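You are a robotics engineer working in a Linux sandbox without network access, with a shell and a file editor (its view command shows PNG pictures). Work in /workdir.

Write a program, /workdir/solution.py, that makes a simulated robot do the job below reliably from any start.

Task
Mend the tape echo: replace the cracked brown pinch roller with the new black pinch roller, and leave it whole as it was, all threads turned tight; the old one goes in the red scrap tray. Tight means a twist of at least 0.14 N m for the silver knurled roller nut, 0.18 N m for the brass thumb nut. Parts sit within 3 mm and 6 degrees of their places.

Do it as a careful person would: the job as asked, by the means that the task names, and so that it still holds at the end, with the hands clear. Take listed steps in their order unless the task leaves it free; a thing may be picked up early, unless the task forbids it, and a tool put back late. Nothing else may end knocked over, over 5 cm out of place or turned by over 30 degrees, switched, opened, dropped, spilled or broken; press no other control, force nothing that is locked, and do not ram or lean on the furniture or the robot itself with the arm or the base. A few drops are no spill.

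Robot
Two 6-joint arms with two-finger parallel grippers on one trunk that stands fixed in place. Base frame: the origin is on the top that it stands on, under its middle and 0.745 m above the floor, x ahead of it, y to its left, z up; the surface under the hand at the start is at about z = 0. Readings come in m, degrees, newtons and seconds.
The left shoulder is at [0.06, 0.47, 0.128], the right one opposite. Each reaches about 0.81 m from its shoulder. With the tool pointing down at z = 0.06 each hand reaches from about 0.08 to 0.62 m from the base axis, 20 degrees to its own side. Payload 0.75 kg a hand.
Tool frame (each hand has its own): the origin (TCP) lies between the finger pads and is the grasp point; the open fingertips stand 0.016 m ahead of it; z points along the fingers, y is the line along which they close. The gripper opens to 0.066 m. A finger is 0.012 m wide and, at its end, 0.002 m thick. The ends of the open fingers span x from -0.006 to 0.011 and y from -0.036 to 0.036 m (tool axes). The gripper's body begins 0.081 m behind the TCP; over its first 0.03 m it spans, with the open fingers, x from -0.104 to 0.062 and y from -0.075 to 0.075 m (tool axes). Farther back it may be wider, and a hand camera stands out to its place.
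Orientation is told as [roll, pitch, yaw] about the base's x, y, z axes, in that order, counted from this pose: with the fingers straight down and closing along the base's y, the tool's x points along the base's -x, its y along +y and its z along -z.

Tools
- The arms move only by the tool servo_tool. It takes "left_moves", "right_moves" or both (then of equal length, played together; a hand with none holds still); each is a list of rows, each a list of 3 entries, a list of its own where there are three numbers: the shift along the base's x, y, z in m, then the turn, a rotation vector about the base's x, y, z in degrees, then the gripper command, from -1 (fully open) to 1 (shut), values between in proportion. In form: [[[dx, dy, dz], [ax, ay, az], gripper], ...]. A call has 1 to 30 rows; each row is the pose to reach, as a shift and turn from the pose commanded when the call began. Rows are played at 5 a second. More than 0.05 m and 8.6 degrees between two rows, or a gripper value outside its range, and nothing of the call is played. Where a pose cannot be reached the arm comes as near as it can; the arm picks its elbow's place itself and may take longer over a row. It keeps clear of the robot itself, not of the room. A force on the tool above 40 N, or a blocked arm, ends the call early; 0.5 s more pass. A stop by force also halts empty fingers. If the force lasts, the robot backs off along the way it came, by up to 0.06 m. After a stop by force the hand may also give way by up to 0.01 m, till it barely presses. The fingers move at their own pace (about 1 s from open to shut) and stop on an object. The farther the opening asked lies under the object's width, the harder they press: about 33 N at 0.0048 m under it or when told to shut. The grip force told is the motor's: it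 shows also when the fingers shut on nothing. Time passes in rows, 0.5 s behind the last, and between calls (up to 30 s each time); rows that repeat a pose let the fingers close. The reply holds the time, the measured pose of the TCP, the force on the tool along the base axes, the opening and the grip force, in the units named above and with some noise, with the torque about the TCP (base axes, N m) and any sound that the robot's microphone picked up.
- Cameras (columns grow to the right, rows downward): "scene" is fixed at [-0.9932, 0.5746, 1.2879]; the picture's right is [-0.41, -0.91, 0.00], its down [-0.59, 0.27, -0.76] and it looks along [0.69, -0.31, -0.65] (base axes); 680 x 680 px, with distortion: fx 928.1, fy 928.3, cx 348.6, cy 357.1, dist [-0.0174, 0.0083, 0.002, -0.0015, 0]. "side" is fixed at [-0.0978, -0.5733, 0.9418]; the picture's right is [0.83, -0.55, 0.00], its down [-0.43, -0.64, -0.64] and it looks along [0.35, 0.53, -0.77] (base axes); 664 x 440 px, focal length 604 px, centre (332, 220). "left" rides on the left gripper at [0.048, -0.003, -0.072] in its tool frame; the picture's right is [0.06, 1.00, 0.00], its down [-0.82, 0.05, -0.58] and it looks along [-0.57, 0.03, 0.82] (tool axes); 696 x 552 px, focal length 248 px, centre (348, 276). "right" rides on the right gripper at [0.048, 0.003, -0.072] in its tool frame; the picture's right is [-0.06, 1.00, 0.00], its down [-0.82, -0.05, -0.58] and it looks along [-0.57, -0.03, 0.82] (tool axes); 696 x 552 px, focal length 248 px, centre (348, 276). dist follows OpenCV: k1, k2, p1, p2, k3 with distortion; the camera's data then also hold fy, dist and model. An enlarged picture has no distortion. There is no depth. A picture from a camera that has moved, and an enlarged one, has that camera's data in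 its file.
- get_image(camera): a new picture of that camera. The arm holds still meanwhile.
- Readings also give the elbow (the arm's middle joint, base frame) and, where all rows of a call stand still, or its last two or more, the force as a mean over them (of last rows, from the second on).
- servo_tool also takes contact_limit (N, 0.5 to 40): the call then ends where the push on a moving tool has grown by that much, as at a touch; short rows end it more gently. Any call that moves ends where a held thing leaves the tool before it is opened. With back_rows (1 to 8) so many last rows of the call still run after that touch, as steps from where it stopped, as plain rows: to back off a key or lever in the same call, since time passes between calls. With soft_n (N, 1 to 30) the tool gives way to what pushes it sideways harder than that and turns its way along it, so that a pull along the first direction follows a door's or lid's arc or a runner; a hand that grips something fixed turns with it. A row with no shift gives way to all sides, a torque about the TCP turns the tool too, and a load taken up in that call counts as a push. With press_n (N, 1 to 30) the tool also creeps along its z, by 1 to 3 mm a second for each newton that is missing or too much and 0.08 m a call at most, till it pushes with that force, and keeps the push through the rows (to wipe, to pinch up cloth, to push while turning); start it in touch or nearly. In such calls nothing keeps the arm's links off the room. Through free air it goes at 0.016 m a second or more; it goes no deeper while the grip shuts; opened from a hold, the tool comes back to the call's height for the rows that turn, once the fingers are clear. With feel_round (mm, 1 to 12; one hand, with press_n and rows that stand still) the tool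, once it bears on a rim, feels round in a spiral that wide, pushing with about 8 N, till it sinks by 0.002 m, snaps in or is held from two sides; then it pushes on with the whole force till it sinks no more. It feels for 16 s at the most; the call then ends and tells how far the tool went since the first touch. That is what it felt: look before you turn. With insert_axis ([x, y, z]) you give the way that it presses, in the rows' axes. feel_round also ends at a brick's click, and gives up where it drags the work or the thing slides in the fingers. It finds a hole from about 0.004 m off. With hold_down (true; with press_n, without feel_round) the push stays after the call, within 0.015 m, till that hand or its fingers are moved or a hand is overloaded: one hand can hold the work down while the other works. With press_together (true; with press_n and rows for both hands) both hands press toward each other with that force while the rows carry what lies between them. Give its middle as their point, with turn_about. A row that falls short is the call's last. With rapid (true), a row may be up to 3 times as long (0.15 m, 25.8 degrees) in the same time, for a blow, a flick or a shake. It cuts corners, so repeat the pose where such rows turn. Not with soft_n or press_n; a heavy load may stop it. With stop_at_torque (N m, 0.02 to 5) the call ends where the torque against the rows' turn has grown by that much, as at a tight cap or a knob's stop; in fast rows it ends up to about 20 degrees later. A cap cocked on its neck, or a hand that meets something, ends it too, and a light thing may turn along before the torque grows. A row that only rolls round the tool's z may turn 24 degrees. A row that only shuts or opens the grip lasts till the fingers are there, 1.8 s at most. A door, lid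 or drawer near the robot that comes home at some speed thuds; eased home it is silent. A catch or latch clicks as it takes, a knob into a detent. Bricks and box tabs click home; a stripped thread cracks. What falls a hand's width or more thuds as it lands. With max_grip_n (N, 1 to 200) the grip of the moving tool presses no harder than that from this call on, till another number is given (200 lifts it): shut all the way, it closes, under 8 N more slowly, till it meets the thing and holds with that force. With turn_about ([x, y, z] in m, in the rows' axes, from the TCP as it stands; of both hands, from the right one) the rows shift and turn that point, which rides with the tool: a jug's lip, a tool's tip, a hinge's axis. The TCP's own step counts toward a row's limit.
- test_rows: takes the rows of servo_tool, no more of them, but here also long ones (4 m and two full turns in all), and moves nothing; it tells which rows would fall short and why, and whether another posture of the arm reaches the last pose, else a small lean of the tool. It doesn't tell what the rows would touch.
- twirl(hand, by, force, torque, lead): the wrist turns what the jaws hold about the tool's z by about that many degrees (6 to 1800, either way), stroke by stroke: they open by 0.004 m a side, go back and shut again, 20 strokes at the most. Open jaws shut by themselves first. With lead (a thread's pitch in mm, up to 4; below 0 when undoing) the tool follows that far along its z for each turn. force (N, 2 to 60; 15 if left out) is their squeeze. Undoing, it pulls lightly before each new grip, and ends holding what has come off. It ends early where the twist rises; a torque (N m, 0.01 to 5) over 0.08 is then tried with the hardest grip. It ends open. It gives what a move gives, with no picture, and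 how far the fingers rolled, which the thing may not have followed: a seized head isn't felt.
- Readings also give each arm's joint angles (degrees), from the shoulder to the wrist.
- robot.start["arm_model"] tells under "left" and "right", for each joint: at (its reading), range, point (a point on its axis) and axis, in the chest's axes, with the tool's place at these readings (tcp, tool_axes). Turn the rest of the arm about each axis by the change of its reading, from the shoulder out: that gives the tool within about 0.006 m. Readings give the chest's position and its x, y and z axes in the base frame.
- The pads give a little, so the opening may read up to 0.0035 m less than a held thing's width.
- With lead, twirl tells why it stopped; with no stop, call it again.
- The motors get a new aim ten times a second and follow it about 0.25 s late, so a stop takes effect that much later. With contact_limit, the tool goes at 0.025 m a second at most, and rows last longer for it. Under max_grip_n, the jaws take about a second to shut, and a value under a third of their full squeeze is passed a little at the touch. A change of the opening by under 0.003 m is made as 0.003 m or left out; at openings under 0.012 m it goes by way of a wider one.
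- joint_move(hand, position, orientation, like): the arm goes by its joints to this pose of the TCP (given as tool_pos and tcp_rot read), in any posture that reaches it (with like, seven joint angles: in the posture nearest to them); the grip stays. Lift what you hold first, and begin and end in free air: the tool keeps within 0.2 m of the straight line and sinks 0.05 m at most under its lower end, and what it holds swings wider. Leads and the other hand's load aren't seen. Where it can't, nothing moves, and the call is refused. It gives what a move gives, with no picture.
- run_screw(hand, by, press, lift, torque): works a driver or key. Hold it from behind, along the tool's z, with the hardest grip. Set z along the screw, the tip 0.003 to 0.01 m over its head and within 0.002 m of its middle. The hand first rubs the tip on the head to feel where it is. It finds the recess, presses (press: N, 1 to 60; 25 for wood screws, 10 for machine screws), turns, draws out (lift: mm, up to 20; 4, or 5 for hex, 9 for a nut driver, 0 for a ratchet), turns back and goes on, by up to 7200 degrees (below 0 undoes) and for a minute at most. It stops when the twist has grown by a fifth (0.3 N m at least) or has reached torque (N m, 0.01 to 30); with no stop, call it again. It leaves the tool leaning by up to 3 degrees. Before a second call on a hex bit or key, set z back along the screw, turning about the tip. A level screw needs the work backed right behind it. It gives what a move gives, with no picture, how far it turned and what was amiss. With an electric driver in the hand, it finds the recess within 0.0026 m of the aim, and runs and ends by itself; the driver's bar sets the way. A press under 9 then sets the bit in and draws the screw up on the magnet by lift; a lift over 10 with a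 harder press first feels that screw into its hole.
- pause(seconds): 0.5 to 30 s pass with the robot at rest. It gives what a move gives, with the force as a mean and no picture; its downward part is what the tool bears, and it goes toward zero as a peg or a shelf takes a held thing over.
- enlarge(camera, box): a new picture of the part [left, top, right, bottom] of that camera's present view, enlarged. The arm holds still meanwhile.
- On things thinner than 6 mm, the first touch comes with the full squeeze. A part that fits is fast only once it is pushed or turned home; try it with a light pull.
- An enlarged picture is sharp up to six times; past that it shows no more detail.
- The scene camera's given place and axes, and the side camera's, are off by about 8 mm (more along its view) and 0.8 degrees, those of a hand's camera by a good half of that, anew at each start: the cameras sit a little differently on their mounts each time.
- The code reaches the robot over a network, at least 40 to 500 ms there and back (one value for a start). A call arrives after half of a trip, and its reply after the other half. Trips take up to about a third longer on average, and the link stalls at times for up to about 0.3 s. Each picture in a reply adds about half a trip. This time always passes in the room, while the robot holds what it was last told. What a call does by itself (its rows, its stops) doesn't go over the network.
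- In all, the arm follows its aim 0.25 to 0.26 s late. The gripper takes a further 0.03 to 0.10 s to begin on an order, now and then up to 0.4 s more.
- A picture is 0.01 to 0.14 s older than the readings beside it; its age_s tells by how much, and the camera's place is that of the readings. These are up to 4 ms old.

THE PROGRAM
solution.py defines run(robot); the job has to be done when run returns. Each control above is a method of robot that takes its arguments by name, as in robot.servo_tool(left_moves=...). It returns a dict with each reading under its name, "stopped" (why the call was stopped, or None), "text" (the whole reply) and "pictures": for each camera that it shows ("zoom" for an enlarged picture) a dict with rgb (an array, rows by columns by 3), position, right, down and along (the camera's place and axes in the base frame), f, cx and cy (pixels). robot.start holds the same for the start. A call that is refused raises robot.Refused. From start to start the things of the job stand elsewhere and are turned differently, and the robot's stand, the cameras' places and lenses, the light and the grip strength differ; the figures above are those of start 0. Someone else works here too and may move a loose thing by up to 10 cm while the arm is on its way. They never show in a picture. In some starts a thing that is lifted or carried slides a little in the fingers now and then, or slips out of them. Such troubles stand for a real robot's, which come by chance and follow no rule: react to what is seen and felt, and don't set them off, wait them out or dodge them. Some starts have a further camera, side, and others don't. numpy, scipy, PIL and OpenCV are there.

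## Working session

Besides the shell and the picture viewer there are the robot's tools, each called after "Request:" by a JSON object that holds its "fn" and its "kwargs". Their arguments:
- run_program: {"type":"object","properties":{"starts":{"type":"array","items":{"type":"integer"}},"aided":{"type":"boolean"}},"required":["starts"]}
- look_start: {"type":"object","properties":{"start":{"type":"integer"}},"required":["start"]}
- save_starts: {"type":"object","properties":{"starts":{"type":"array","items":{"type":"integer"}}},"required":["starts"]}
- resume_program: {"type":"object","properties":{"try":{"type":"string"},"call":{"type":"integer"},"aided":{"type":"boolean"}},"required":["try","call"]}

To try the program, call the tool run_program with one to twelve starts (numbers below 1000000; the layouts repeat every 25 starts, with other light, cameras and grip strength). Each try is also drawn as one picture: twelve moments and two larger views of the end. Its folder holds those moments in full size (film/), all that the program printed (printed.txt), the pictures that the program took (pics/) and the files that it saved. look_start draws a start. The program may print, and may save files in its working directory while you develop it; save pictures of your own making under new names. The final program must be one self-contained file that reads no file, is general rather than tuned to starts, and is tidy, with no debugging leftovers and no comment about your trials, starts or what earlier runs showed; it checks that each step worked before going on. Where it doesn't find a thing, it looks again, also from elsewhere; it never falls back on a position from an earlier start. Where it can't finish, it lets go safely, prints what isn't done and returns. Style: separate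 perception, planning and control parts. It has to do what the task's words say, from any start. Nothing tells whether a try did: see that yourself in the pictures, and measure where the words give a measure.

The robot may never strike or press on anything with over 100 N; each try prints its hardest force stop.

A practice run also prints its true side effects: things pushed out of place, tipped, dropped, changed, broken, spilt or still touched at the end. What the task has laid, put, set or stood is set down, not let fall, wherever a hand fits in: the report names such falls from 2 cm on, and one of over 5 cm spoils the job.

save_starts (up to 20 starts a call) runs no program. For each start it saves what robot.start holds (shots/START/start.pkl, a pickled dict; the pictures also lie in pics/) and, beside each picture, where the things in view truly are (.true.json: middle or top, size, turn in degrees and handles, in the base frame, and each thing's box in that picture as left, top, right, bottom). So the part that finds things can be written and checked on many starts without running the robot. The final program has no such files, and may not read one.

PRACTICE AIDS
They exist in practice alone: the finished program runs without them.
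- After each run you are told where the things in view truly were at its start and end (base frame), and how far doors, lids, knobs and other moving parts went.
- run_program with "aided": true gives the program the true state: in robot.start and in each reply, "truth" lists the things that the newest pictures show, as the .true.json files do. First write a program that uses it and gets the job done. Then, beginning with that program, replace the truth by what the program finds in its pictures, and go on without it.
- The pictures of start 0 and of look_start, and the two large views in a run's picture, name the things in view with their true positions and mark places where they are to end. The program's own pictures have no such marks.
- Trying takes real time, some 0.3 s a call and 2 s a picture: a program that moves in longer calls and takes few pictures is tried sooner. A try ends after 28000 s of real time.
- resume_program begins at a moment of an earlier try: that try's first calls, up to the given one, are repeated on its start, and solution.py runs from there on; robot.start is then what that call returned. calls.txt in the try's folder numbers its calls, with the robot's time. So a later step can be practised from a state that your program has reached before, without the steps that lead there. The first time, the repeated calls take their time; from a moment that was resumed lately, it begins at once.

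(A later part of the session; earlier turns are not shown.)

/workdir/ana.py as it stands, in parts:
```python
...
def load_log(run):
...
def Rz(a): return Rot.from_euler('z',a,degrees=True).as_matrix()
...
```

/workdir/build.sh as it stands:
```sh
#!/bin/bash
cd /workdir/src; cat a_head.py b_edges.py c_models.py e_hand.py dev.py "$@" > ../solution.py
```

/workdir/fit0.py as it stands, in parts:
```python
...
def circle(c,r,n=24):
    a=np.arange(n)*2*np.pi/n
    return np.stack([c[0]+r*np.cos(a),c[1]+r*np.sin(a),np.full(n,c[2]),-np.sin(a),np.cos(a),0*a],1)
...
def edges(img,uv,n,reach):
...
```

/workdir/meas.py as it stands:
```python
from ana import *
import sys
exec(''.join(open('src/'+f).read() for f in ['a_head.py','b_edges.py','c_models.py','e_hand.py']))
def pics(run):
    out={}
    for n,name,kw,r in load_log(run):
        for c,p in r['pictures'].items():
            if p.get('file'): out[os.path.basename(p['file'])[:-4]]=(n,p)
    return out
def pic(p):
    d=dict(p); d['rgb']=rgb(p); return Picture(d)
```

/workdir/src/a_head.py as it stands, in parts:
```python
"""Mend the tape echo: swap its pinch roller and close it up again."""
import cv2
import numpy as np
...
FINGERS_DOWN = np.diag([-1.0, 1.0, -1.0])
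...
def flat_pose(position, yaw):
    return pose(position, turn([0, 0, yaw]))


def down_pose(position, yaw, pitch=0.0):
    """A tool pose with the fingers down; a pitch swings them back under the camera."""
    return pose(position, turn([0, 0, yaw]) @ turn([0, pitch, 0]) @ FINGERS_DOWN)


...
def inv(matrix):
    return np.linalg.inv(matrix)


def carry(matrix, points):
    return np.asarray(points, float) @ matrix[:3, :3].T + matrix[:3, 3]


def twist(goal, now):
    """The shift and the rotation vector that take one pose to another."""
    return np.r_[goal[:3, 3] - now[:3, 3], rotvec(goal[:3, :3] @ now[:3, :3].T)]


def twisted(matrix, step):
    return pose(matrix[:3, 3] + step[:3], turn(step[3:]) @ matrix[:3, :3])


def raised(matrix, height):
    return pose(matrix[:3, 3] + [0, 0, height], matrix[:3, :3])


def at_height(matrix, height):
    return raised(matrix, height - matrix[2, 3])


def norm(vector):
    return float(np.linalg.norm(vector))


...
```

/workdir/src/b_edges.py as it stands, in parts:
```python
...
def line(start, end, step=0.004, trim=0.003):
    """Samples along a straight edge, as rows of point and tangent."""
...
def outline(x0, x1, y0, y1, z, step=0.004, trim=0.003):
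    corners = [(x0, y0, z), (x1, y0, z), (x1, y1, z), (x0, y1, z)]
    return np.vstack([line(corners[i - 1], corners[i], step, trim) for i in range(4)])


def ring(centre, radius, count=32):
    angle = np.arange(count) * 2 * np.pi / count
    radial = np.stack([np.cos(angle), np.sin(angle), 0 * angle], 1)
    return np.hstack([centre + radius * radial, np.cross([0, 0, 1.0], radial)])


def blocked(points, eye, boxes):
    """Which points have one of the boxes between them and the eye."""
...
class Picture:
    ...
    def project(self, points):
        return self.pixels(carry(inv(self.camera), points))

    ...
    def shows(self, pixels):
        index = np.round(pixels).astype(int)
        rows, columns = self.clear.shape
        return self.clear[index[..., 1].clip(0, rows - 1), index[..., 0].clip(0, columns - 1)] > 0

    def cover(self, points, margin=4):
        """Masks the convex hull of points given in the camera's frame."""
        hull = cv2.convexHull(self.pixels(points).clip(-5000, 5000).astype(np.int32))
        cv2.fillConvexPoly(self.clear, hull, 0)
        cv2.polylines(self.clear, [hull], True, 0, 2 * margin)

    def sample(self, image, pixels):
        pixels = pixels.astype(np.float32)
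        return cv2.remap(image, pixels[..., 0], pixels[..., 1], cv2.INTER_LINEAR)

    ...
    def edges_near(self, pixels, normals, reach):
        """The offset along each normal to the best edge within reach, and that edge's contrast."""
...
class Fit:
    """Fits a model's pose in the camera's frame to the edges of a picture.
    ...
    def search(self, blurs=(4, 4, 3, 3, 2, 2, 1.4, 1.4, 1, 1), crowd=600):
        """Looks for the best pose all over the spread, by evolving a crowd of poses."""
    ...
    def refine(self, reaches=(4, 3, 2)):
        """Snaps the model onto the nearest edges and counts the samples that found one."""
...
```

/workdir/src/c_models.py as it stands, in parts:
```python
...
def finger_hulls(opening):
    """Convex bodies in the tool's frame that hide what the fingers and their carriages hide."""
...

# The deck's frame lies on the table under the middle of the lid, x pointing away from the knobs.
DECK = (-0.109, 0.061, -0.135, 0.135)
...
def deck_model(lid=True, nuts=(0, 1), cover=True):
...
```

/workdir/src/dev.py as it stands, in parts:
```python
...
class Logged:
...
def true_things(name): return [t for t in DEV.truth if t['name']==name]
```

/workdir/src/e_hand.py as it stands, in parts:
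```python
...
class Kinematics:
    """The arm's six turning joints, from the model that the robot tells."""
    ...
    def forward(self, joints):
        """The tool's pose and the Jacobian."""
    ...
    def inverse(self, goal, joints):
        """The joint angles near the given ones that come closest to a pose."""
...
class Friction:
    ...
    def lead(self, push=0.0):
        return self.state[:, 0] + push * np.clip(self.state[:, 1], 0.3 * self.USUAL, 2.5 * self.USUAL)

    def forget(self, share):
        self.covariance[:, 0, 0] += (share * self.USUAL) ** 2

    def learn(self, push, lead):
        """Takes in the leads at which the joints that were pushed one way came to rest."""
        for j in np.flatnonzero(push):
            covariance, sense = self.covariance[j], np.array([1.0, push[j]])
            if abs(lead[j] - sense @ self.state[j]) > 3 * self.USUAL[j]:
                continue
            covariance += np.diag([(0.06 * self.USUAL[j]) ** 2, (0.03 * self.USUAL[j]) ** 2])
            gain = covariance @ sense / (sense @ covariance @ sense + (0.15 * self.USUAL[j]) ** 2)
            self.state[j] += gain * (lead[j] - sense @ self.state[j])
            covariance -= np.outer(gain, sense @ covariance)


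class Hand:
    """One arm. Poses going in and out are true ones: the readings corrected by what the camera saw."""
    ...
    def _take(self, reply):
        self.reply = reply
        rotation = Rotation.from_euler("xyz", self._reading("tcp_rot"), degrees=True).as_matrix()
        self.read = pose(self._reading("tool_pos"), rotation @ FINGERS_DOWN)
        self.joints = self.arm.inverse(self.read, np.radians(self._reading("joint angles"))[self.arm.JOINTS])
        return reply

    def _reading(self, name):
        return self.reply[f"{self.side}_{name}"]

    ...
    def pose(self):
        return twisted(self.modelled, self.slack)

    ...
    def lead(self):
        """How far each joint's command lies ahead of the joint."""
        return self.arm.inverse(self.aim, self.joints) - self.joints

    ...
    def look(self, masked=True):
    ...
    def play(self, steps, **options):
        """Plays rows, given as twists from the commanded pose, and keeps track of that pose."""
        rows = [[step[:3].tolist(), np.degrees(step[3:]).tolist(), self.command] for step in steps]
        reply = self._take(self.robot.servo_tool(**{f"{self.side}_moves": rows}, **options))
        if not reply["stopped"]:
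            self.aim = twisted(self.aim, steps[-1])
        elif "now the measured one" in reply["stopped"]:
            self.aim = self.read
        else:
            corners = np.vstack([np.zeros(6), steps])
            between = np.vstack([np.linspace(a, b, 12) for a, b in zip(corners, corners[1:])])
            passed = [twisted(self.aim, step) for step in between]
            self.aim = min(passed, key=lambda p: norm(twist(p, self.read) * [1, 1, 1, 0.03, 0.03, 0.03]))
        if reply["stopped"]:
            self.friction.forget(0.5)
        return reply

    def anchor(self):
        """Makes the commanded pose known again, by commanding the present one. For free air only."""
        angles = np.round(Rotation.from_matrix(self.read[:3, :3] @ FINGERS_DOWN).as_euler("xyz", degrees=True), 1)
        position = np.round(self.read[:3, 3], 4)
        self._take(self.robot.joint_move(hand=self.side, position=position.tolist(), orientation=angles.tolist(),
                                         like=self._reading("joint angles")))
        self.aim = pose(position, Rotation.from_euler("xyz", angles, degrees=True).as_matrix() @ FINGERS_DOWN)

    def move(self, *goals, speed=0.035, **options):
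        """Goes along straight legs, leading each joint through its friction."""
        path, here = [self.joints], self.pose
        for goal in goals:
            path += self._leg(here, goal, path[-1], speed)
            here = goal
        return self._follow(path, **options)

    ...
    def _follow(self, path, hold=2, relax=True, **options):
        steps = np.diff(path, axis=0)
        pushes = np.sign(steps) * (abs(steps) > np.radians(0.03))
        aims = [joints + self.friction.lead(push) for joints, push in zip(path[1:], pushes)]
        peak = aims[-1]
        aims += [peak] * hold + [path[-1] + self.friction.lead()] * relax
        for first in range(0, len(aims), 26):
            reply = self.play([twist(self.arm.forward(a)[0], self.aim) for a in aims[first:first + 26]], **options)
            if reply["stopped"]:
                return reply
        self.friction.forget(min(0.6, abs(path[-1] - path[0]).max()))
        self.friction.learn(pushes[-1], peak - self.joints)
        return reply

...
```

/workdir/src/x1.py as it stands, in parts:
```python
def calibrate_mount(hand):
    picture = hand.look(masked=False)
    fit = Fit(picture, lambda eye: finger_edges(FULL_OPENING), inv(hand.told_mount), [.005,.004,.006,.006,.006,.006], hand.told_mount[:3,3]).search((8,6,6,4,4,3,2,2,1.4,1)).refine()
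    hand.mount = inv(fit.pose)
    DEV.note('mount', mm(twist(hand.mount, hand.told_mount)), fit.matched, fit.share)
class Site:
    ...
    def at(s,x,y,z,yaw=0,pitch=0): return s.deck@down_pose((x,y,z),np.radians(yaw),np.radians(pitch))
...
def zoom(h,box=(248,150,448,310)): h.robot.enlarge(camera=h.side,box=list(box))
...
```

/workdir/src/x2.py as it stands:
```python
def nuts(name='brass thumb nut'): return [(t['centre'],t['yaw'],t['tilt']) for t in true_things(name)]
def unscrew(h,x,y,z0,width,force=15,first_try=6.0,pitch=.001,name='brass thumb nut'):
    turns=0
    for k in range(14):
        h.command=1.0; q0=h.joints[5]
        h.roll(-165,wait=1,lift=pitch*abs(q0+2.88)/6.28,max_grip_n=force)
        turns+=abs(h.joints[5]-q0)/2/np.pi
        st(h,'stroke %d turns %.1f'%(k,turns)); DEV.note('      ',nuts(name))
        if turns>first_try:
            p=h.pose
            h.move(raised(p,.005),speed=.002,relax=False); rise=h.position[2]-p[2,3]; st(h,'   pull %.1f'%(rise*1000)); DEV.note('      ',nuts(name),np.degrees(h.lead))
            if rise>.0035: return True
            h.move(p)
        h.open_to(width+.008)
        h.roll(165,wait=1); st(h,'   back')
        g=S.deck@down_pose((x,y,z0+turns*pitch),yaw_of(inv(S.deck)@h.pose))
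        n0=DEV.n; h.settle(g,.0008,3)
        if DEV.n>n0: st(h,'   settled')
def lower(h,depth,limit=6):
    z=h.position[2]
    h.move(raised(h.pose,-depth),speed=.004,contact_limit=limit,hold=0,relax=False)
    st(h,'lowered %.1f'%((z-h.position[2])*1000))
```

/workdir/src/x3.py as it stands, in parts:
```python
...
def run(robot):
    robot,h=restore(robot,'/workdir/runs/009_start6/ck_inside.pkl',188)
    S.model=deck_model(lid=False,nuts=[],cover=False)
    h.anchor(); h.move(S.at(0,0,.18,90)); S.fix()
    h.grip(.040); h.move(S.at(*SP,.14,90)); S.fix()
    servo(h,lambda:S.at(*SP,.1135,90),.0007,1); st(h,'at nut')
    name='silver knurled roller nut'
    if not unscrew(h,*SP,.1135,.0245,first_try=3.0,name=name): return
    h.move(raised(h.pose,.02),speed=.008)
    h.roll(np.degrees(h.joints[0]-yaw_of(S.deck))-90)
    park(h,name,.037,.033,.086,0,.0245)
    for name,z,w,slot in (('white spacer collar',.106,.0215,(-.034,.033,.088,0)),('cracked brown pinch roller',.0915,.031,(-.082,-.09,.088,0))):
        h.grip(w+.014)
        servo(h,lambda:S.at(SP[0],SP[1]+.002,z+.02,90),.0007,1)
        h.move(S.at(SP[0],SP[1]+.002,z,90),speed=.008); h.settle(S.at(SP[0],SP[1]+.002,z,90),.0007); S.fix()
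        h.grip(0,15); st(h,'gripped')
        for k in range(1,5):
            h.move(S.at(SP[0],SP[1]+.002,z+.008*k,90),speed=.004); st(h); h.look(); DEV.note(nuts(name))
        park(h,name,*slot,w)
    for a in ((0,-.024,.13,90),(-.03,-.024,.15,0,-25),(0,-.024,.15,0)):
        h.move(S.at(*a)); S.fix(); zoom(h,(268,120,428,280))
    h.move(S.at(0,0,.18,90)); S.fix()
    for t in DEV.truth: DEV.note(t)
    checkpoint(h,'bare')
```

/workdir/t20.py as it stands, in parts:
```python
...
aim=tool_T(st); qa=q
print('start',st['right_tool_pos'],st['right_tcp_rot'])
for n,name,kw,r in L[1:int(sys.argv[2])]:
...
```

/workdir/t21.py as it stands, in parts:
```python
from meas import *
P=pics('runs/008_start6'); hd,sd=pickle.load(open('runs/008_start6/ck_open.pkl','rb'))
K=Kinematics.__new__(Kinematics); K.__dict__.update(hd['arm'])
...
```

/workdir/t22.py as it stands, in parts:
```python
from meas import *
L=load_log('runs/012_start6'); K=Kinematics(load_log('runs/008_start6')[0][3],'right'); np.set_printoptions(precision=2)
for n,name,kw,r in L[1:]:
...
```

```bash
cd /workdir && python3 - <<'E'
s=open('src/e_hand.py').read()
a=s.index('        rows = [[step[:3].tolist()'); b=s.index('    def move(')
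s=s[:a]+'''        rows = [[step[:3].tolist(), np.degrees(step[3:]).tolist(), self.command] for step in steps]
        before, rolled = self.read, self.joints[5]
        reply = self._take(self.robot.servo_tool(**{f"{self.side}_moves": rows}, **options))
        stop = reply["stopped"]
        if not stop:
            self.aim = twisted(self.aim, steps[-1])
        elif "now the measured one" in stop:
            self.aim = self.read
        else:
            row = re.search(r"row (\\d+)", stop)
            step = np.array(steps[min(int(row.group(1)), len(steps)) - 1 if row else -1])
            if "stop_at_torque" in options:
                step *= abs(self.joints[5] - rolled) / (norm(step[3:]) + 1e-9)
            else:
                step[2] = self.read[2, 3] - before[2, 3]
            self.aim = twisted(self.aim, step)
        if stop:
            self.friction.forget(0.5)
        return reply

    def anchor(self):
        """Makes the commanded pose known again, by commanding one outright. For free air only."""
        easy = self.arm.forward(self.joints + self.friction.lead())[0]
        angles = np.round(Rotation.from_matrix(easy[:3, :3] @ FINGERS_DOWN).as_euler("xyz", degrees=True), 1)
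        position = np.round(easy[:3, 3], 4)
        self._take(self.robot.joint_move(hand=self.side, position=position.tolist(), orientation=angles.tolist(),
                                         like=self._reading("joint angles")))
        self.aim = pose(position, Rotation.from_euler("xyz", angles, degrees=True).as_matrix() @ FINGERS_DOWN)

'''+s[b:]
s=s.replace('''            if abs(lead[j] - sense @ self.state[j]) > 3 * self.USUAL[j]:
                continue
''','')
s=s.replace('''        self.friction.learn(pushes[-1], peak - self.joints)
''','''        if norm(self._reading("ft_force")) < 10:
            self.friction.learn(pushes[-1], peak - self.joints)
''')
open('src/e_hand.py','w').write(s)
s=open('src/a_head.py').read()
s=s.replace('import cv2','import re\n\nimport cv2'); open('src/a_head.py','w').write(s)
E
cat >> meas.py <<'E'
def views(run,ck,model,lo=0,hi=10**6,base='runs/008_start6'):
    """(name, picture with camera in the deck frame, fit, opening) for hand pictures; zooms take the pose of the picture before"""
    hd,sd=pickle.load(open(ck,'rb')); K=Kinematics(load_log(base)[0][3],'right'); out=[]; last=None
    for n,name,kw,r in load_log(run):
        if 'right_joint angles' in r: q0=np.radians(r['right_joint angles'])[K.JOINTS]; w=r['right_gripper_width']
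        if name=='start' or not lo<=n<=hi: continue
        for c,d in r['pictures'].items():
            p=pic(d); p.name=os.path.basename(d['file'])[:-4]; p.n=n; p.opening=w; p.mount=hd['mount']
            q=K.inverse(p.told@inv(hd['told_mount']),q0); cam=inv(sd['deck'])@K.forward(q+hd['offsets'])[0]@hd['mount']
            for hull in finger_hulls(w): p.cover(carry(inv(hd['mount']),hull))
            if c=='zoom' and last is not None: p.camera=last.camera@inv(last.told)@p.told; p.fit=None
            else:
                p.fit=Fit(p,model,inv(cam),[.003]*3+[.015]*3,carry(cam@inv(hd['mount']),[0,0,0])).search((4,3,3,2,2,1.4,1)).refine(); p.camera=inv(p.fit.pose); last=p
            out.append(p)
    return out
def ortho(p,z,x0,x1,y0,y1,res):
    X,Y=np.meshgrid(np.arange(x1,x0,-res),np.arange(y1,y0,-res),indexing='ij')
    return p.sample(p.rgb,p.project(np.dstack([X,Y,X*0+z])))
def overlay(p,edges,T=np.eye(4),k=1,col=(0,255,0),im=None):
    if im is None: im=cv2.resize(p.rgb,None,fx=k,fy=k,interpolation=cv2.INTER_CUBIC)
    for u in p.project(carry(T,edges[:,:3])): cv2.circle(im,tuple(np.int32(((u+.5)*k-.5)*16)),12,col,-1,cv2.LINE_AA,4)
    return im
def save(name,im): cv2.imwrite(name,np.ascontiguousarray(im[:,:,::-1]))
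E
cat > t23.py <<'E'
from meas import *
M=deck_model(False,(),False)
V=views('runs/009_start6','runs/009_start6/ck_inside.pkl',M,169,175)
p=[v for v in V if v.n==172][0]
im=ortho(p,.07,-.12,.07,-.145,.145,.00025)
for x in np.arange(-.12,.07,.01): cv2.putText(im,'%d'%round(x*1000),(0,int((.07-x)/.00025)+3),0,.35,(0,255,255)); cv2.line(im,(28,int((.07-x)/.00025)),(36,int((.07-x)/.00025)),(0,255,255))
for y in np.arange(-.14,.145,.01): cv2.putText(im,'%d'%round(y*1000),(int((.145-y)/.00025)-8,10),0,.35,(0,255,255))
E=M(p.camera[:3,3])
for e in E: cv2.circle(im,(int((.145-e[1])/.00025),int((.07-e[0])/.00025)),1,(255,0,0),-1)
save('m.png',im)
E
python3 t23.py
```

```text
(no output)
```

View /workdir/m.png

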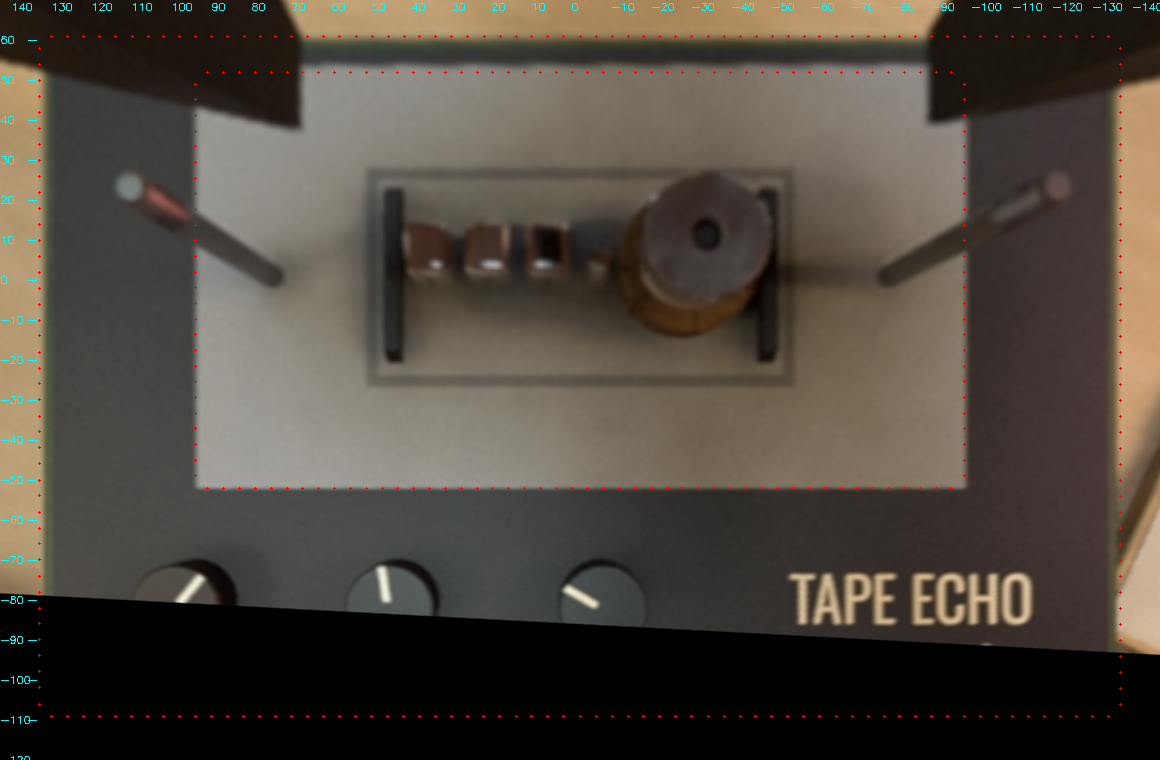

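```bash
cd /workdir && cat > t24.py <<'E'
from meas import *
names='dx0 dx1 dy dz px py pz fox foy fix fiy cx cy lx ly'.split()
P0=np.array([-.110,.060,.135,.069,.053,.096,.070,.027,.053,.025,.051,.024,.05,.05,.093])
def rect(x0,x1,y0,y1,z,n=(24,14)):
    c=np.array([(x0,y0,z),(x1,y0,z),(x1,y1,z),(x0,y1,z)]);o=[]
    for i in range(4):
        a,b=c[i-1],c[i];t=np.linspace(.04,.96,n[i%2]);o.append(np.hstack([a+t[:,None]*(b-a),np.tile((b-a)/norm(b-a),(len(t),1))]))
    return np.vstack(o)
def edges(P,state):
    dx0,dx1,dy,dz,px,py,pz,fox,foy,fix,fiy,cx,cy,lx,ly=P
    E=[rect(dx0,dx1,-dy,dy,dz,(40,30))];B=[]
    if state=='lid': E.append(rect(-lx,lx,-ly,ly,.125,(40,24)));B=[((-.0495,-.0925,.07),(.0495,.0925,.1245)),((-.008,-.028,.125),(.008,.028,.148))]
    else:
        E+=[rect(-px,px,-py,py,pz,(40,24)),rect(-fox,fox,-foy,foy,pz)]
        if state=='cover': E.append(rect(-cx,cx,-cy,cy,.116));B=[((-.0235,-.0495,.07),(.0235,.0495,.1155))]
        else: E.append(rect(-fix,fix,-fiy,fiy,pz));B=[((-.016,-.04,.07),(.016,-.008,.109)),((-.006,0,.07),(.006,.042,.088))]
    return np.vstack(E),B
def model(P,state):
    E,B=edges(P,state); return lambda eye:E[~blocked(E[:,:3],eye,B)]
V=[]
for run,ck,state,lo,hi in (('008','008_start6/ck_lid','lid',4,112),('008','008_start6/ck_open','cover',133,139),('009','009_start6/ck_inside','cover',141,147),('009','009_start6/ck_inside','open',169,187),('012','012_start6/ck_bare','open',190,198),('012','012_start6/ck_bare','open',318,334)):
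    for p in views('runs/%s_start6'%run,'runs/%s.pkl'%ck,model(P0,state),lo,hi):
        if p.fit is not None and p.fit.share>.55 and p.fit.matched>70: p.state=state; V.append(p)
print(len(V)); P=P0.copy()
for it in range(4):
    H=np.diag(1/np.array([.002]*11+[.0002]*4)**2); g=-H@(P-P0); H[6,6]+=1e10; sh=[]
    for p in V:
        E,B=edges(P,p.state); vis=~blocked(E[:,:3],p.camera[:3,3],B); u=p.project(E[:,:3]); t=p.project(E[:,:3]+1e-4*E[:,3:])-u; t/=np.linalg.norm(t,axis=1)[:,None]; nrm=t[:,::-1]*[1,-1]
        vis&=p.shows(u)&(carry(inv(p.camera),E[:,:3])[:,2]>.02)
        off,con=p.edges_near(u,nrm,2); ok=vis&(con>2.5); w=ok*(1+(off/.7)**2)**-2/.3**2
        cam=p.camera; Jc=[]
        for j in range(6):
            d=np.zeros(6);d[j]=1e-6;p.camera=twisted(cam,d);Jc.append(((p.project(E[:,:3])-u)*nrm).sum(1)/1e-6)
        p.camera=cam; Jc=np.array(Jc).T
        Jp=np.array([((p.project(edges(P+1e-6*np.eye(len(P))[j],p.state)[0][:,:3])-u)*nrm).sum(1)/1e-6 for j in range(len(P))]).T
        A=inv(Jc.T@(Jc*w[:,None])+np.eye(6)*1e3); C=Jp.T@(Jc*w[:,None])
        H+=Jp.T@(Jp*w[:,None])-C@A@C.T; g+=Jp.T@(w*off)-C@A@Jc.T@(w*off); sh.append((ok&(abs(off)<1)).sum()/vis.sum())
    P=P+np.linalg.solve(H,g)
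    for p in V: p.camera=inv(Fit(p,model(P,p.state),inv(p.camera),[.003]*3+[.015]*3).refine((2,2)).pose)
    print(dict(zip(names,(P*1000).round(2).tolist())),np.round(np.mean(sh),3))
print(np.round(sh,2))
E
python3 t24.py
```

```text
38
{'dx0': -110.1, 'dx1': 60.8, 'dy': 135.83, 'dz': 68.19, 'px': 53.07, 'py': 96.59, 'pz': 70.01, 'fox': 27.36, 'foy': 53.52, 'fix': 24.67, 'fiy': 51.1, 'cx': 24.12, 'cy': 50.42, 'lx': 50.33, 'ly': 93.84} 0.865
{'dx0': -109.84, 'dx1': 61.1, 'dy': 136.04, 'dz': 67.69, 'px': 53.0, 'py': 96.58, 'pz': 70.02, 'fox': 27.43, 'foy': 53.61, 'fix': 24.54, 'fiy': 51.0, 'cx': 24.1, 'cy': 50.42, 'lx': 50.37, 'ly': 94.11} 0.945
{'dx0': -109.71, 'dx1': 61.17, 'dy': 136.07, 'dz': 67.5, 'px': 52.93, 'py': 96.5, 'pz': 70.02, 'fox': 27.41, 'foy': 53.61, 'fix': 24.5, 'fiy': 50.91, 'cx': 24.07, 'cy': 50.39, 'lx': 50.36, 'ly': 94.24} 0.959
{'dx0': -109.68, 'dx1': 61.19, 'dy': 136.07, 'dz': 67.45, 'px': 52.91, 'py': 96.46, 'pz': 70.03, 'fox': 27.4, 'foy': 53.6, 'fix': 24.49, 'fiy': 50.87, 'cx': 24.06, 'cy': 50.37, 'lx': 50.36, 'ly': 94.26} 0.961
[0.97 0.93 0.95 0.95 0.96 1.   0.92 0.96 0.99 1.   0.94 0.88 0.99 0.99 0.97 0.94 0.99 0.97 0.98 0.99 0.98 0.99 0.97 0.95 0.98 0.98 0.98 0.91 0.98 0.95 0.97 0.96 0.93
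 0.95 0.94 0.9  0.98 0.94]
```

```bash
cd /workdir && python3 - <<'E'
s=open('src/c_models.py').read()
a=s.index("# The deck's frame")
s=s[:a]+'''def solid(half_x, half_y, bottom, top):
    return (0.0005 - half_x, 0.0005 - half_y, bottom), (half_x - 0.0005, half_y - 0.0005, top - 0.0005)


def post(place, radius, bottom, top):
    return (place[0] - radius, place[1] - radius, bottom), (place[0] + radius, place[1] + radius, top)


def rectangle(half_x, half_y, z, step=0.004):
    return outline(-half_x, half_x, -half_y, half_y, z, step)


# The deck's frame lies on the table under the middle of the lid, x pointing away from the knobs.
DECK = (-0.1094, 0.061, -0.1357, 0.1357)
DECK_TOP = 0.070
LID = (0.0502, 0.0938)
LID_TOP = 0.125
COVER = (0.024, 0.0502)
COVER_TOP = 0.116
STUDS = ((0.0, 0.076), (0.0, -0.076))
SPINDLE = (0.0, -0.024)


def deck_model(lid=True, nuts=(0, 1), cover=True):
    edges = [outline(*DECK, DECK_TOP - 0.0025)]
    boxes = []
    if lid:
        edges.append(rectangle(*LID, LID_TOP))
        boxes += [solid(*LID, DECK_TOP, LID_TOP), solid(0.008, 0.028, LID_TOP, 0.148)]
    else:
        edges += [rectangle(0.0528, 0.0962, DECK_TOP), rectangle(0.0273, 0.0534, DECK_TOP)]
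        if cover:
            edges.append(rectangle(*COVER, COVER_TOP))
            boxes.append(solid(*COVER, DECK_TOP, COVER_TOP))
        else:
            edges.append(rectangle(0.0244, 0.0507, DECK_TOP))
            boxes.append(post(SPINDLE, 0.015, DECK_TOP, 0.1))
    for i in nuts:
        edges.append(ring((*STUDS[i], 0.136), 0.0137, 20))
        boxes.append(post(STUDS[i], 0.014, LID_TOP, 0.1355))
    edges = np.vstack(edges)
    return lambda eye: edges[~blocked(edges[:, :3], eye, boxes)]


class Disc:
    """A round part with a bore. Its frame lies in the middle of its lower face."""

    def __init__(self, name, radius, height, rings):
        self.name, self.radius, self.height, self.rings = name, radius, height, rings
        self.top = np.vstack([ring((0, 0, height), radius, 48)] + [ring((0, 0, height), r, 24) for r in rings])
        self.foot = ring((0, 0, 0), radius, 48)

    def model(self, eye):
        outward = self.foot[:, :3] / self.radius
        sight = eye - self.foot[:, :3]
        return np.vstack([self.top, self.foot[(outward * sight).sum(1) > 0.15 * np.linalg.norm(sight, axis=1)]])
'''
open('src/c_models.py','w').write(s)
E
cat > t25.py <<'E'
from meas import *
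np.set_printoptions(precision=2)
def radii(p,T,z,rs):
    o=[]
    for r in rs:
        E=ring((0,0,z),r,64); X=carry(T,E[:,:3]); u=p.project(X); v=p.project(carry(T,ring((0,0,z),r+1e-4,64)[:,:3]))-u; t=p.project(carry(T,E[:,:3]+1e-4*E[:,3:]))-u
        nrm=(t/np.linalg.norm(t,axis=1)[:,None])[:,::-1]*[1,-1]; g=(v*nrm).sum(1)/1e-4
        off,con=p.edges_near(u,nrm,int(np.median(abs(g))*.001)+1); ok=(con>2.5)&p.shows(u); d=off/g; A=np.c_[np.ones(64),E[:,0]/r,E[:,1]/r]
        x=least_squares(lambda x:(A@x-d*1000)[ok],[0,0,0],loss='cauchy',f_scale=.12).x if ok.sum()>8 else np.zeros(3)*np.nan
        o.append('r %.2f c(%.2f %.2f) n%d'%(r*1000+x[0],x[1],x[2],ok.sum()))
    return o
M=deck_model(False,(),False); T=pose((0,-.024,0))
for p in views('runs/009_start6','runs/009_start6/ck_inside.pkl',M,169,187): print(p.name,'silver',radii(p,T,.109,(.012,.0034)))
V=views('runs/012_start6','runs/012_start6/ck_bare.pkl',M,246,334)
for p in V:
    if p.n in(246,247): print(p.name,'spacer',radii(p,T,.098,(.0105,.0034)))
    if p.n in(284,285): print(p.name,'roller',radii(p,T,.088,(.0153,.0072,.0034)))
    if p.n>321: print(p.name,p.fit and round(p.fit.share,2),'base',radii(p,T,.074,(.0045,)),'tip',[radii(p,T,z,(.0025,)) for z in (.108,)])
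for p in views('runs/008_start6','runs/008_start6/ck_lid.pkl',deck_model(),8,15): print(p.name,'brass',radii(p,pose((0,.076,0)),.136,(.0137,.0034)))
ims=[overlay(p,np.vstack([ring((0,0,z),.003,16) for z in (.074,.088,.098,.108)]),T) for p in V if p.n in (326,329,332)]
save('m.png',np.hstack(ims))
E
python3 t25.py
```

```text
203_right silver ['r 12.48 c(0.15 -0.29) n59', 'r 3.39 c(0.16 -0.32) n64']
204_zoom silver ['r 12.38 c(0.14 -0.08) n64', 'r 3.45 c(0.15 -0.54) n64']
207_right silver ['r 12.72 c(-0.73 -0.07) n64', 'r 3.07 c(-0.18 -0.04) n64']
208_zoom silver ['r 12.16 c(0.01 -0.22) n64', 'r 3.32 c(-0.14 -0.12) n64']
210_right silver ['r 12.31 c(-0.09 -0.24) n63', 'r 3.44 c(-0.03 -0.07) n64']
211_zoom silver ['r 12.25 c(0.04 -0.12) n64', 'r 3.70 c(0.11 -0.15) n64']
213_right silver ['r 12.36 c(0.46 0.10) n63', 'r 3.02 c(-0.24 -0.05) n64']
214_zoom silver ['r 12.26 c(0.33 -0.11) n62', 'r 3.29 c(-0.26 -0.15) n64']
216_right silver ['r 12.39 c(0.41 -0.13) n64', 'r 3.47 c(0.17 0.12) n64']
217_zoom silver ['r 12.30 c(0.14 -0.20) n64', 'r 3.45 c(0.26 0.02) n64']
219_right silver ['r 12.49 c(0.11 -0.22) n63', 'r 3.39 c(0.59 0.03) n64']
220_zoom silver ['r 12.40 c(0.19 -0.32) n64', 'r 3.40 c(0.55 -0.01) n64']
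223_right silver ['r 12.26 c(0.80 0.03) n60', 'r 3.43 c(0.54 0.21) n64']
290_right spacer ['r 11.11 c(0.10 -0.21) n57', 'r 3.53 c(0.18 -0.43) n57']
291_zoom spacer ['r 11.09 c(0.10 -0.31) n63', 'r 3.84 c(0.14 -0.18) n54']
330_right roller ['r 15.91 c(-0.05 -0.54) n50', 'r 7.60 c(0.02 -0.21) n59', 'r 3.60 c(0.14 -0.10) n55']
331_zoom roller ['r 15.45 c(-0.02 0.10) n57', 'r 7.36 c(0.01 -0.21) n58', 'r 3.42 c(0.05 -0.18) n64']
369_right 0.95 base ['r 4.91 c(0.06 -0.77) n45'] tip [['r 2.33 c(-0.33 -1.09) n64']]
370_zoom None base ['r 5.16 c(-0.11 -0.46) n52'] tip [['r 2.20 c(0.15 -0.29) n64']]
373_right 0.94 base ['r 5.09 c(-0.05 -0.39) n34'] tip [['r 2.10 c(-0.19 -0.27) n64']]
374_zoom None base ['r 5.42 c(0.01 -0.29) n40'] tip [['r 2.14 c(-0.05 -0.50) n63']]
376_right 0.9 base ['r 5.32 c(0.46 0.10) n41'] tip [['r 1.59 c(-0.88 0.04) n44']]
377_zoom None base ['r 5.49 c(-0.04 -0.12) n51'] tip [['r 1.90 c(-0.99 -0.01) n49']]
379_right 0.99 base ['r 5.05 c(-0.35 -0.01) n59'] tip [['r 2.60 c(-1.07 0.08) n64']]
380_zoom None base ['r 4.74 c(0.09 -0.60) n49'] tip [['r 2.22 c(-0.19 -0.12) n64']]
382_right 0.93 base ['r 4.67 c(-0.07 -0.88) n49'] tip [['r 2.39 c(0.42 -0.56) n64']]
009_right brass ['r 13.69 c(-0.09 0.24) n64', 'r 3.16 c(-0.56 0.89) n57']
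013_right brass ['r 13.81 c(0.02 0.11) n64', 'r 3.45 c(-0.40 0.43) n63']
018_right brass ['r 13.69 c(0.09 0.43) n60', 'r 3.08 c(-0.28 0.60) n63']
```

View /workdir/m.png

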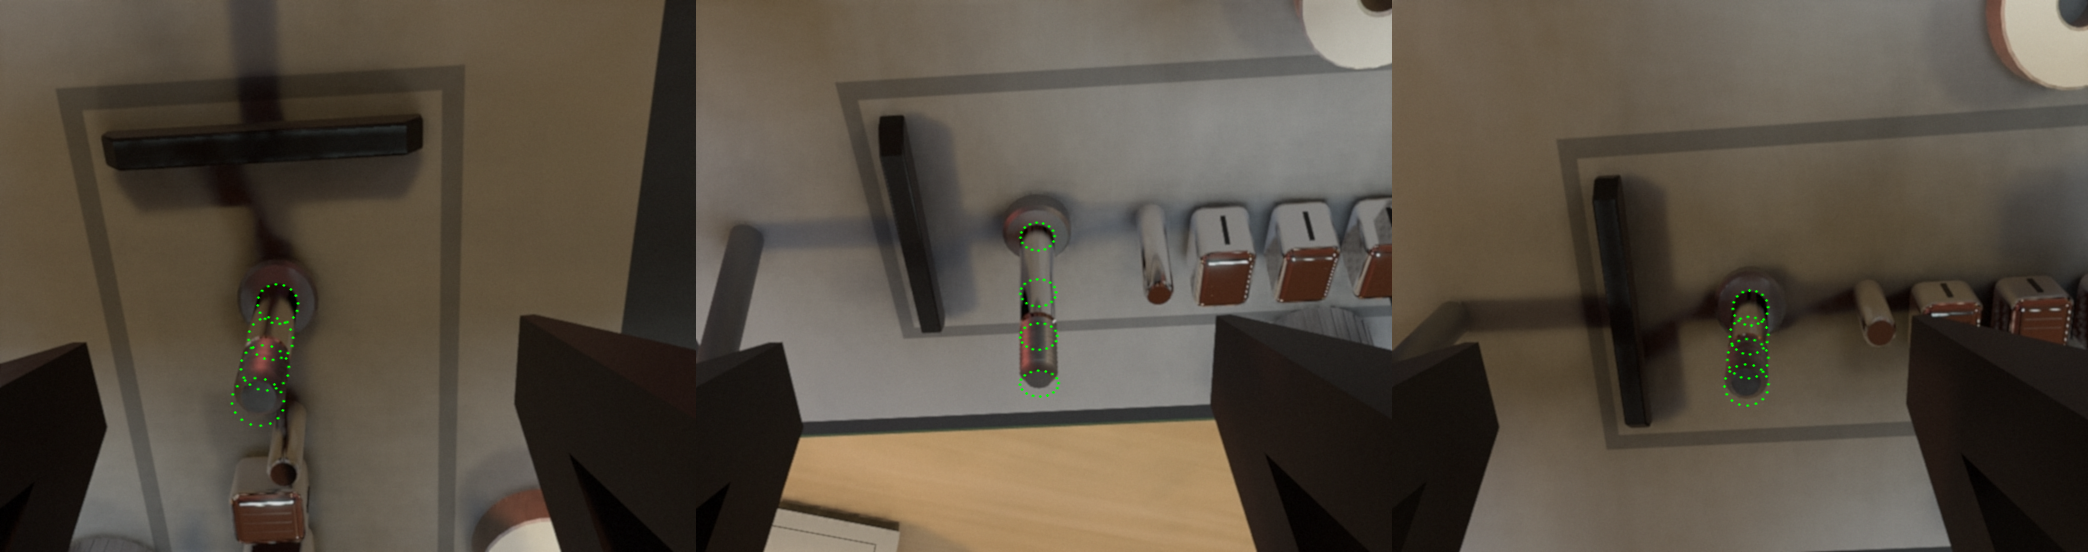

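```bash
cd /workdir
cat > t26.py <<'E'
from ana import *
S=300; tiles=[]
for s in range(20):
    st=pickle.load(open(f'shots/{s}/start.pkl','rb')); T={}
    for f in glob.glob(f'shots/{s}/**/*.true.json',recursive=True):
        j=json.load(open(f)); j=j if isinstance(j,list) else j.get('things',j)
        for t in j: T[t['name']]=t
    print(s,st['left_tool_pos'],st['right_tool_pos'],end=' | ' if s%2==0 else '\n')
    im=np.full((230,390,3),255,np.uint8); U=lambda x,y:(int((.5-y)*280),int((.68-x)*280))
    for n,c in (('tape echo deck',(0,120,0)),('spare part board',(120,120,120)),('red scrap tray',(0,0,255)),('tape echo leaflet',(255,0,0)),('new black pinch roller',(0,0,0))):
        if n in T:
            t=T[n];R=Rz(t['yaw'])[:2,:2];h=np.array(t['size'][:2])/2
            cv2.polylines(im,[np.int32([U(*(t['centre'][:2]+R@(h*k))) for k in((1,1),(1,-1),(-1,-1),(-1,1))])],True,c)
    for x,y,r in ((0,0,.045),(.06,-.47,.1),(.06,.47,.1)): cv2.circle(im,U(x,y),int(r*280),(0,0,0))
    for y in (-.47,.47): cv2.circle(im,U(.06,y),int(.56*280),(200,200,200))
    cv2.putText(im,str(s),(2,14),0,.5,(0,0,0)); im[-1]=0; im[:,-1]=0; tiles.append(im)
cv2.imwrite('m.png',np.vstack([np.hstack(tiles[i:i+4]) for i in range(0,20,4)]))
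E
python3 t26.py
```

```text
0 [0.2748, 0.2238, 0.3368] [0.2915, -0.0408, 0.2972] | 1 [0.2865, 0.0497, 0.2968] [0.3069, -0.2845, 0.2996]
2 [0.3008, 0.4698, 0.3336] [0.3054, -0.2864, 0.3379] | 3 [0.3007, 0.4695, 0.3259] [0.3636, -0.4002, 0.3]
4 [0.397, 0.4694, 0.2945] [0.3232, -0.2654, 0.2998] | 5 [0.3002, 0.4697, 0.326] [0.3133, -0.2777, 0.3001]
6 [0.3005, 0.4697, 0.3261] [0.341, -0.3994, 0.3262] | 7 [0.3003, 0.4704, 0.3261] [0.2966, -0.2954, 0.2995]
8 [0.3006, 0.4697, 0.3263] [0.2817, -0.2154, 0.2989] | 9 [0.2719, 0.1023, 0.2985] [0.3087, -0.1738, 0.2987]
10 [0.3006, 0.47, 0.3256] [0.2861, -0.3855, 0.373] | 11 [0.3005, 0.4703, 0.326] [0.2764, -0.3144, 0.361]
12 [0.2805, 0.0757, 0.2979] [0.2614, -0.1257, 0.2984] | 13 [0.3007, 0.4699, 0.3256] [0.3916, -0.4571, 0.3002]
14 [0.3005, 0.4701, 0.3263] [0.296, -0.2962, 0.3001] | 15 [0.2702, 0.1071, 0.2978] [0.2593, -0.1308, 0.3293]
16 [0.2851, 0.0571, 0.2986] [0.2568, -0.1345, 0.2995] | 17 [0.3007, 0.4698, 0.3257] [0.3621, -0.4668, 0.2999]
18 [0.3009, 0.4702, 0.3342] [0.2902, -0.3022, 0.3359] | 19 [0.2815, 0.0737, 0.2976] [0.3036, -0.1831, 0.2987]
```

View /workdir/m.png

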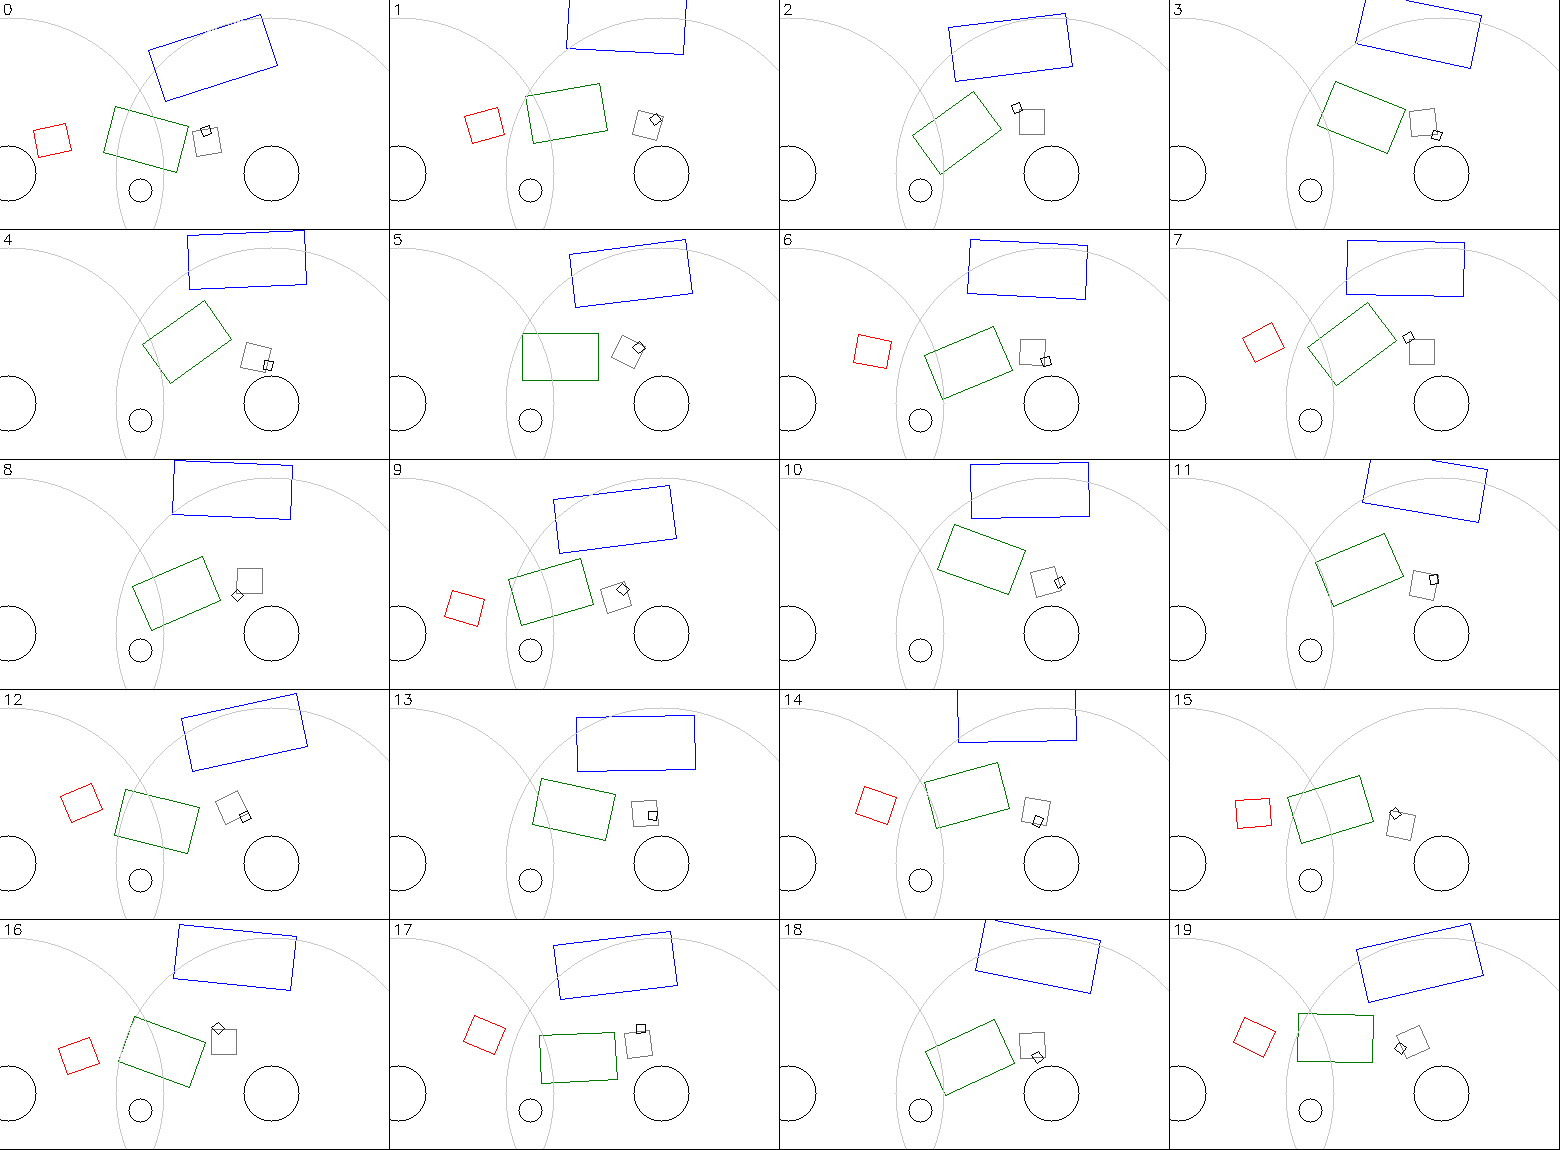

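```bash
cd /workdir && cat > src/x3.py <<'E'
def run(robot):
    global S
    robot=Logged(robot); h=Hand(robot,'right'); l=Hand(robot,'left'); h.anchor(); l.anchor()
    lid=true_things('green deck lid')[0]; T={t['name']:t for t in DEV.truth}
    S=Site(h,flat_pose(lid['centre'][:2]+[0],np.radians(lid['yaw']+90)))
    l.move(down_pose((.28,.42,.30),0)); calibrate_mount(l)
    h.move(down_pose((.24,-.17,.30),0,.25)); calibrate_mount(h); S.fix(True)
    h.move(S.at(0,-.05,.22)); S.fix(True); h.move(S.at(-.02,.03,.19,40)); S.fix(); h.move(S.at(0,-.076,.19,-30)); S.fix()
    h.move(raised(h.pose,.05))
    for p in ((.16,-.20,.29),(.34,-.17,.29),(.38,-.42,.29),(.30,-.58,.29)):
        h.move(down_pose(p,0,.25)); h.look(); T.update({t['name']:t for t in DEV.truth})
    r=np.array(T['new black pinch roller']['centre']); az=np.arctan2(r[1]+.47,r[0]-.06)
    for z in (.16,.08):
        h.move(down_pose((r[0]+.02,r[1],z),az)); h.look()
    zoom(h,(248,80,448,280))
    for d in (0,60,-60,120,-120):
        g=down_pose((r[0],r[1],.025),az+np.radians(d))
        t=robot.test_rows(right_moves=[[x[:3].tolist(),np.degrees(x[3:]).tolist(),-1] for x in (twist(at_height(g,.08),h.aim),twist(g,h.aim))])
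    h.move(raised(h.pose,.15)); h.move(down_pose((.3,-.45,.3),0))
    l.move(down_pose((.28,.22,.29),0,.25)); l.look(); T.update({t['name']:t for t in DEV.truth})
    l.move(down_pose((.24,.08,.24),-.9,0)); l.look()
    _pickle.dump((T,S.deck,h.offsets,h.slack,h.mount,h.told_mount,l.mount,l.told_mount),open('state.pkl','wb'))
E
./build.sh x1.py x2.py x3.py
```

```text
(no output)
```

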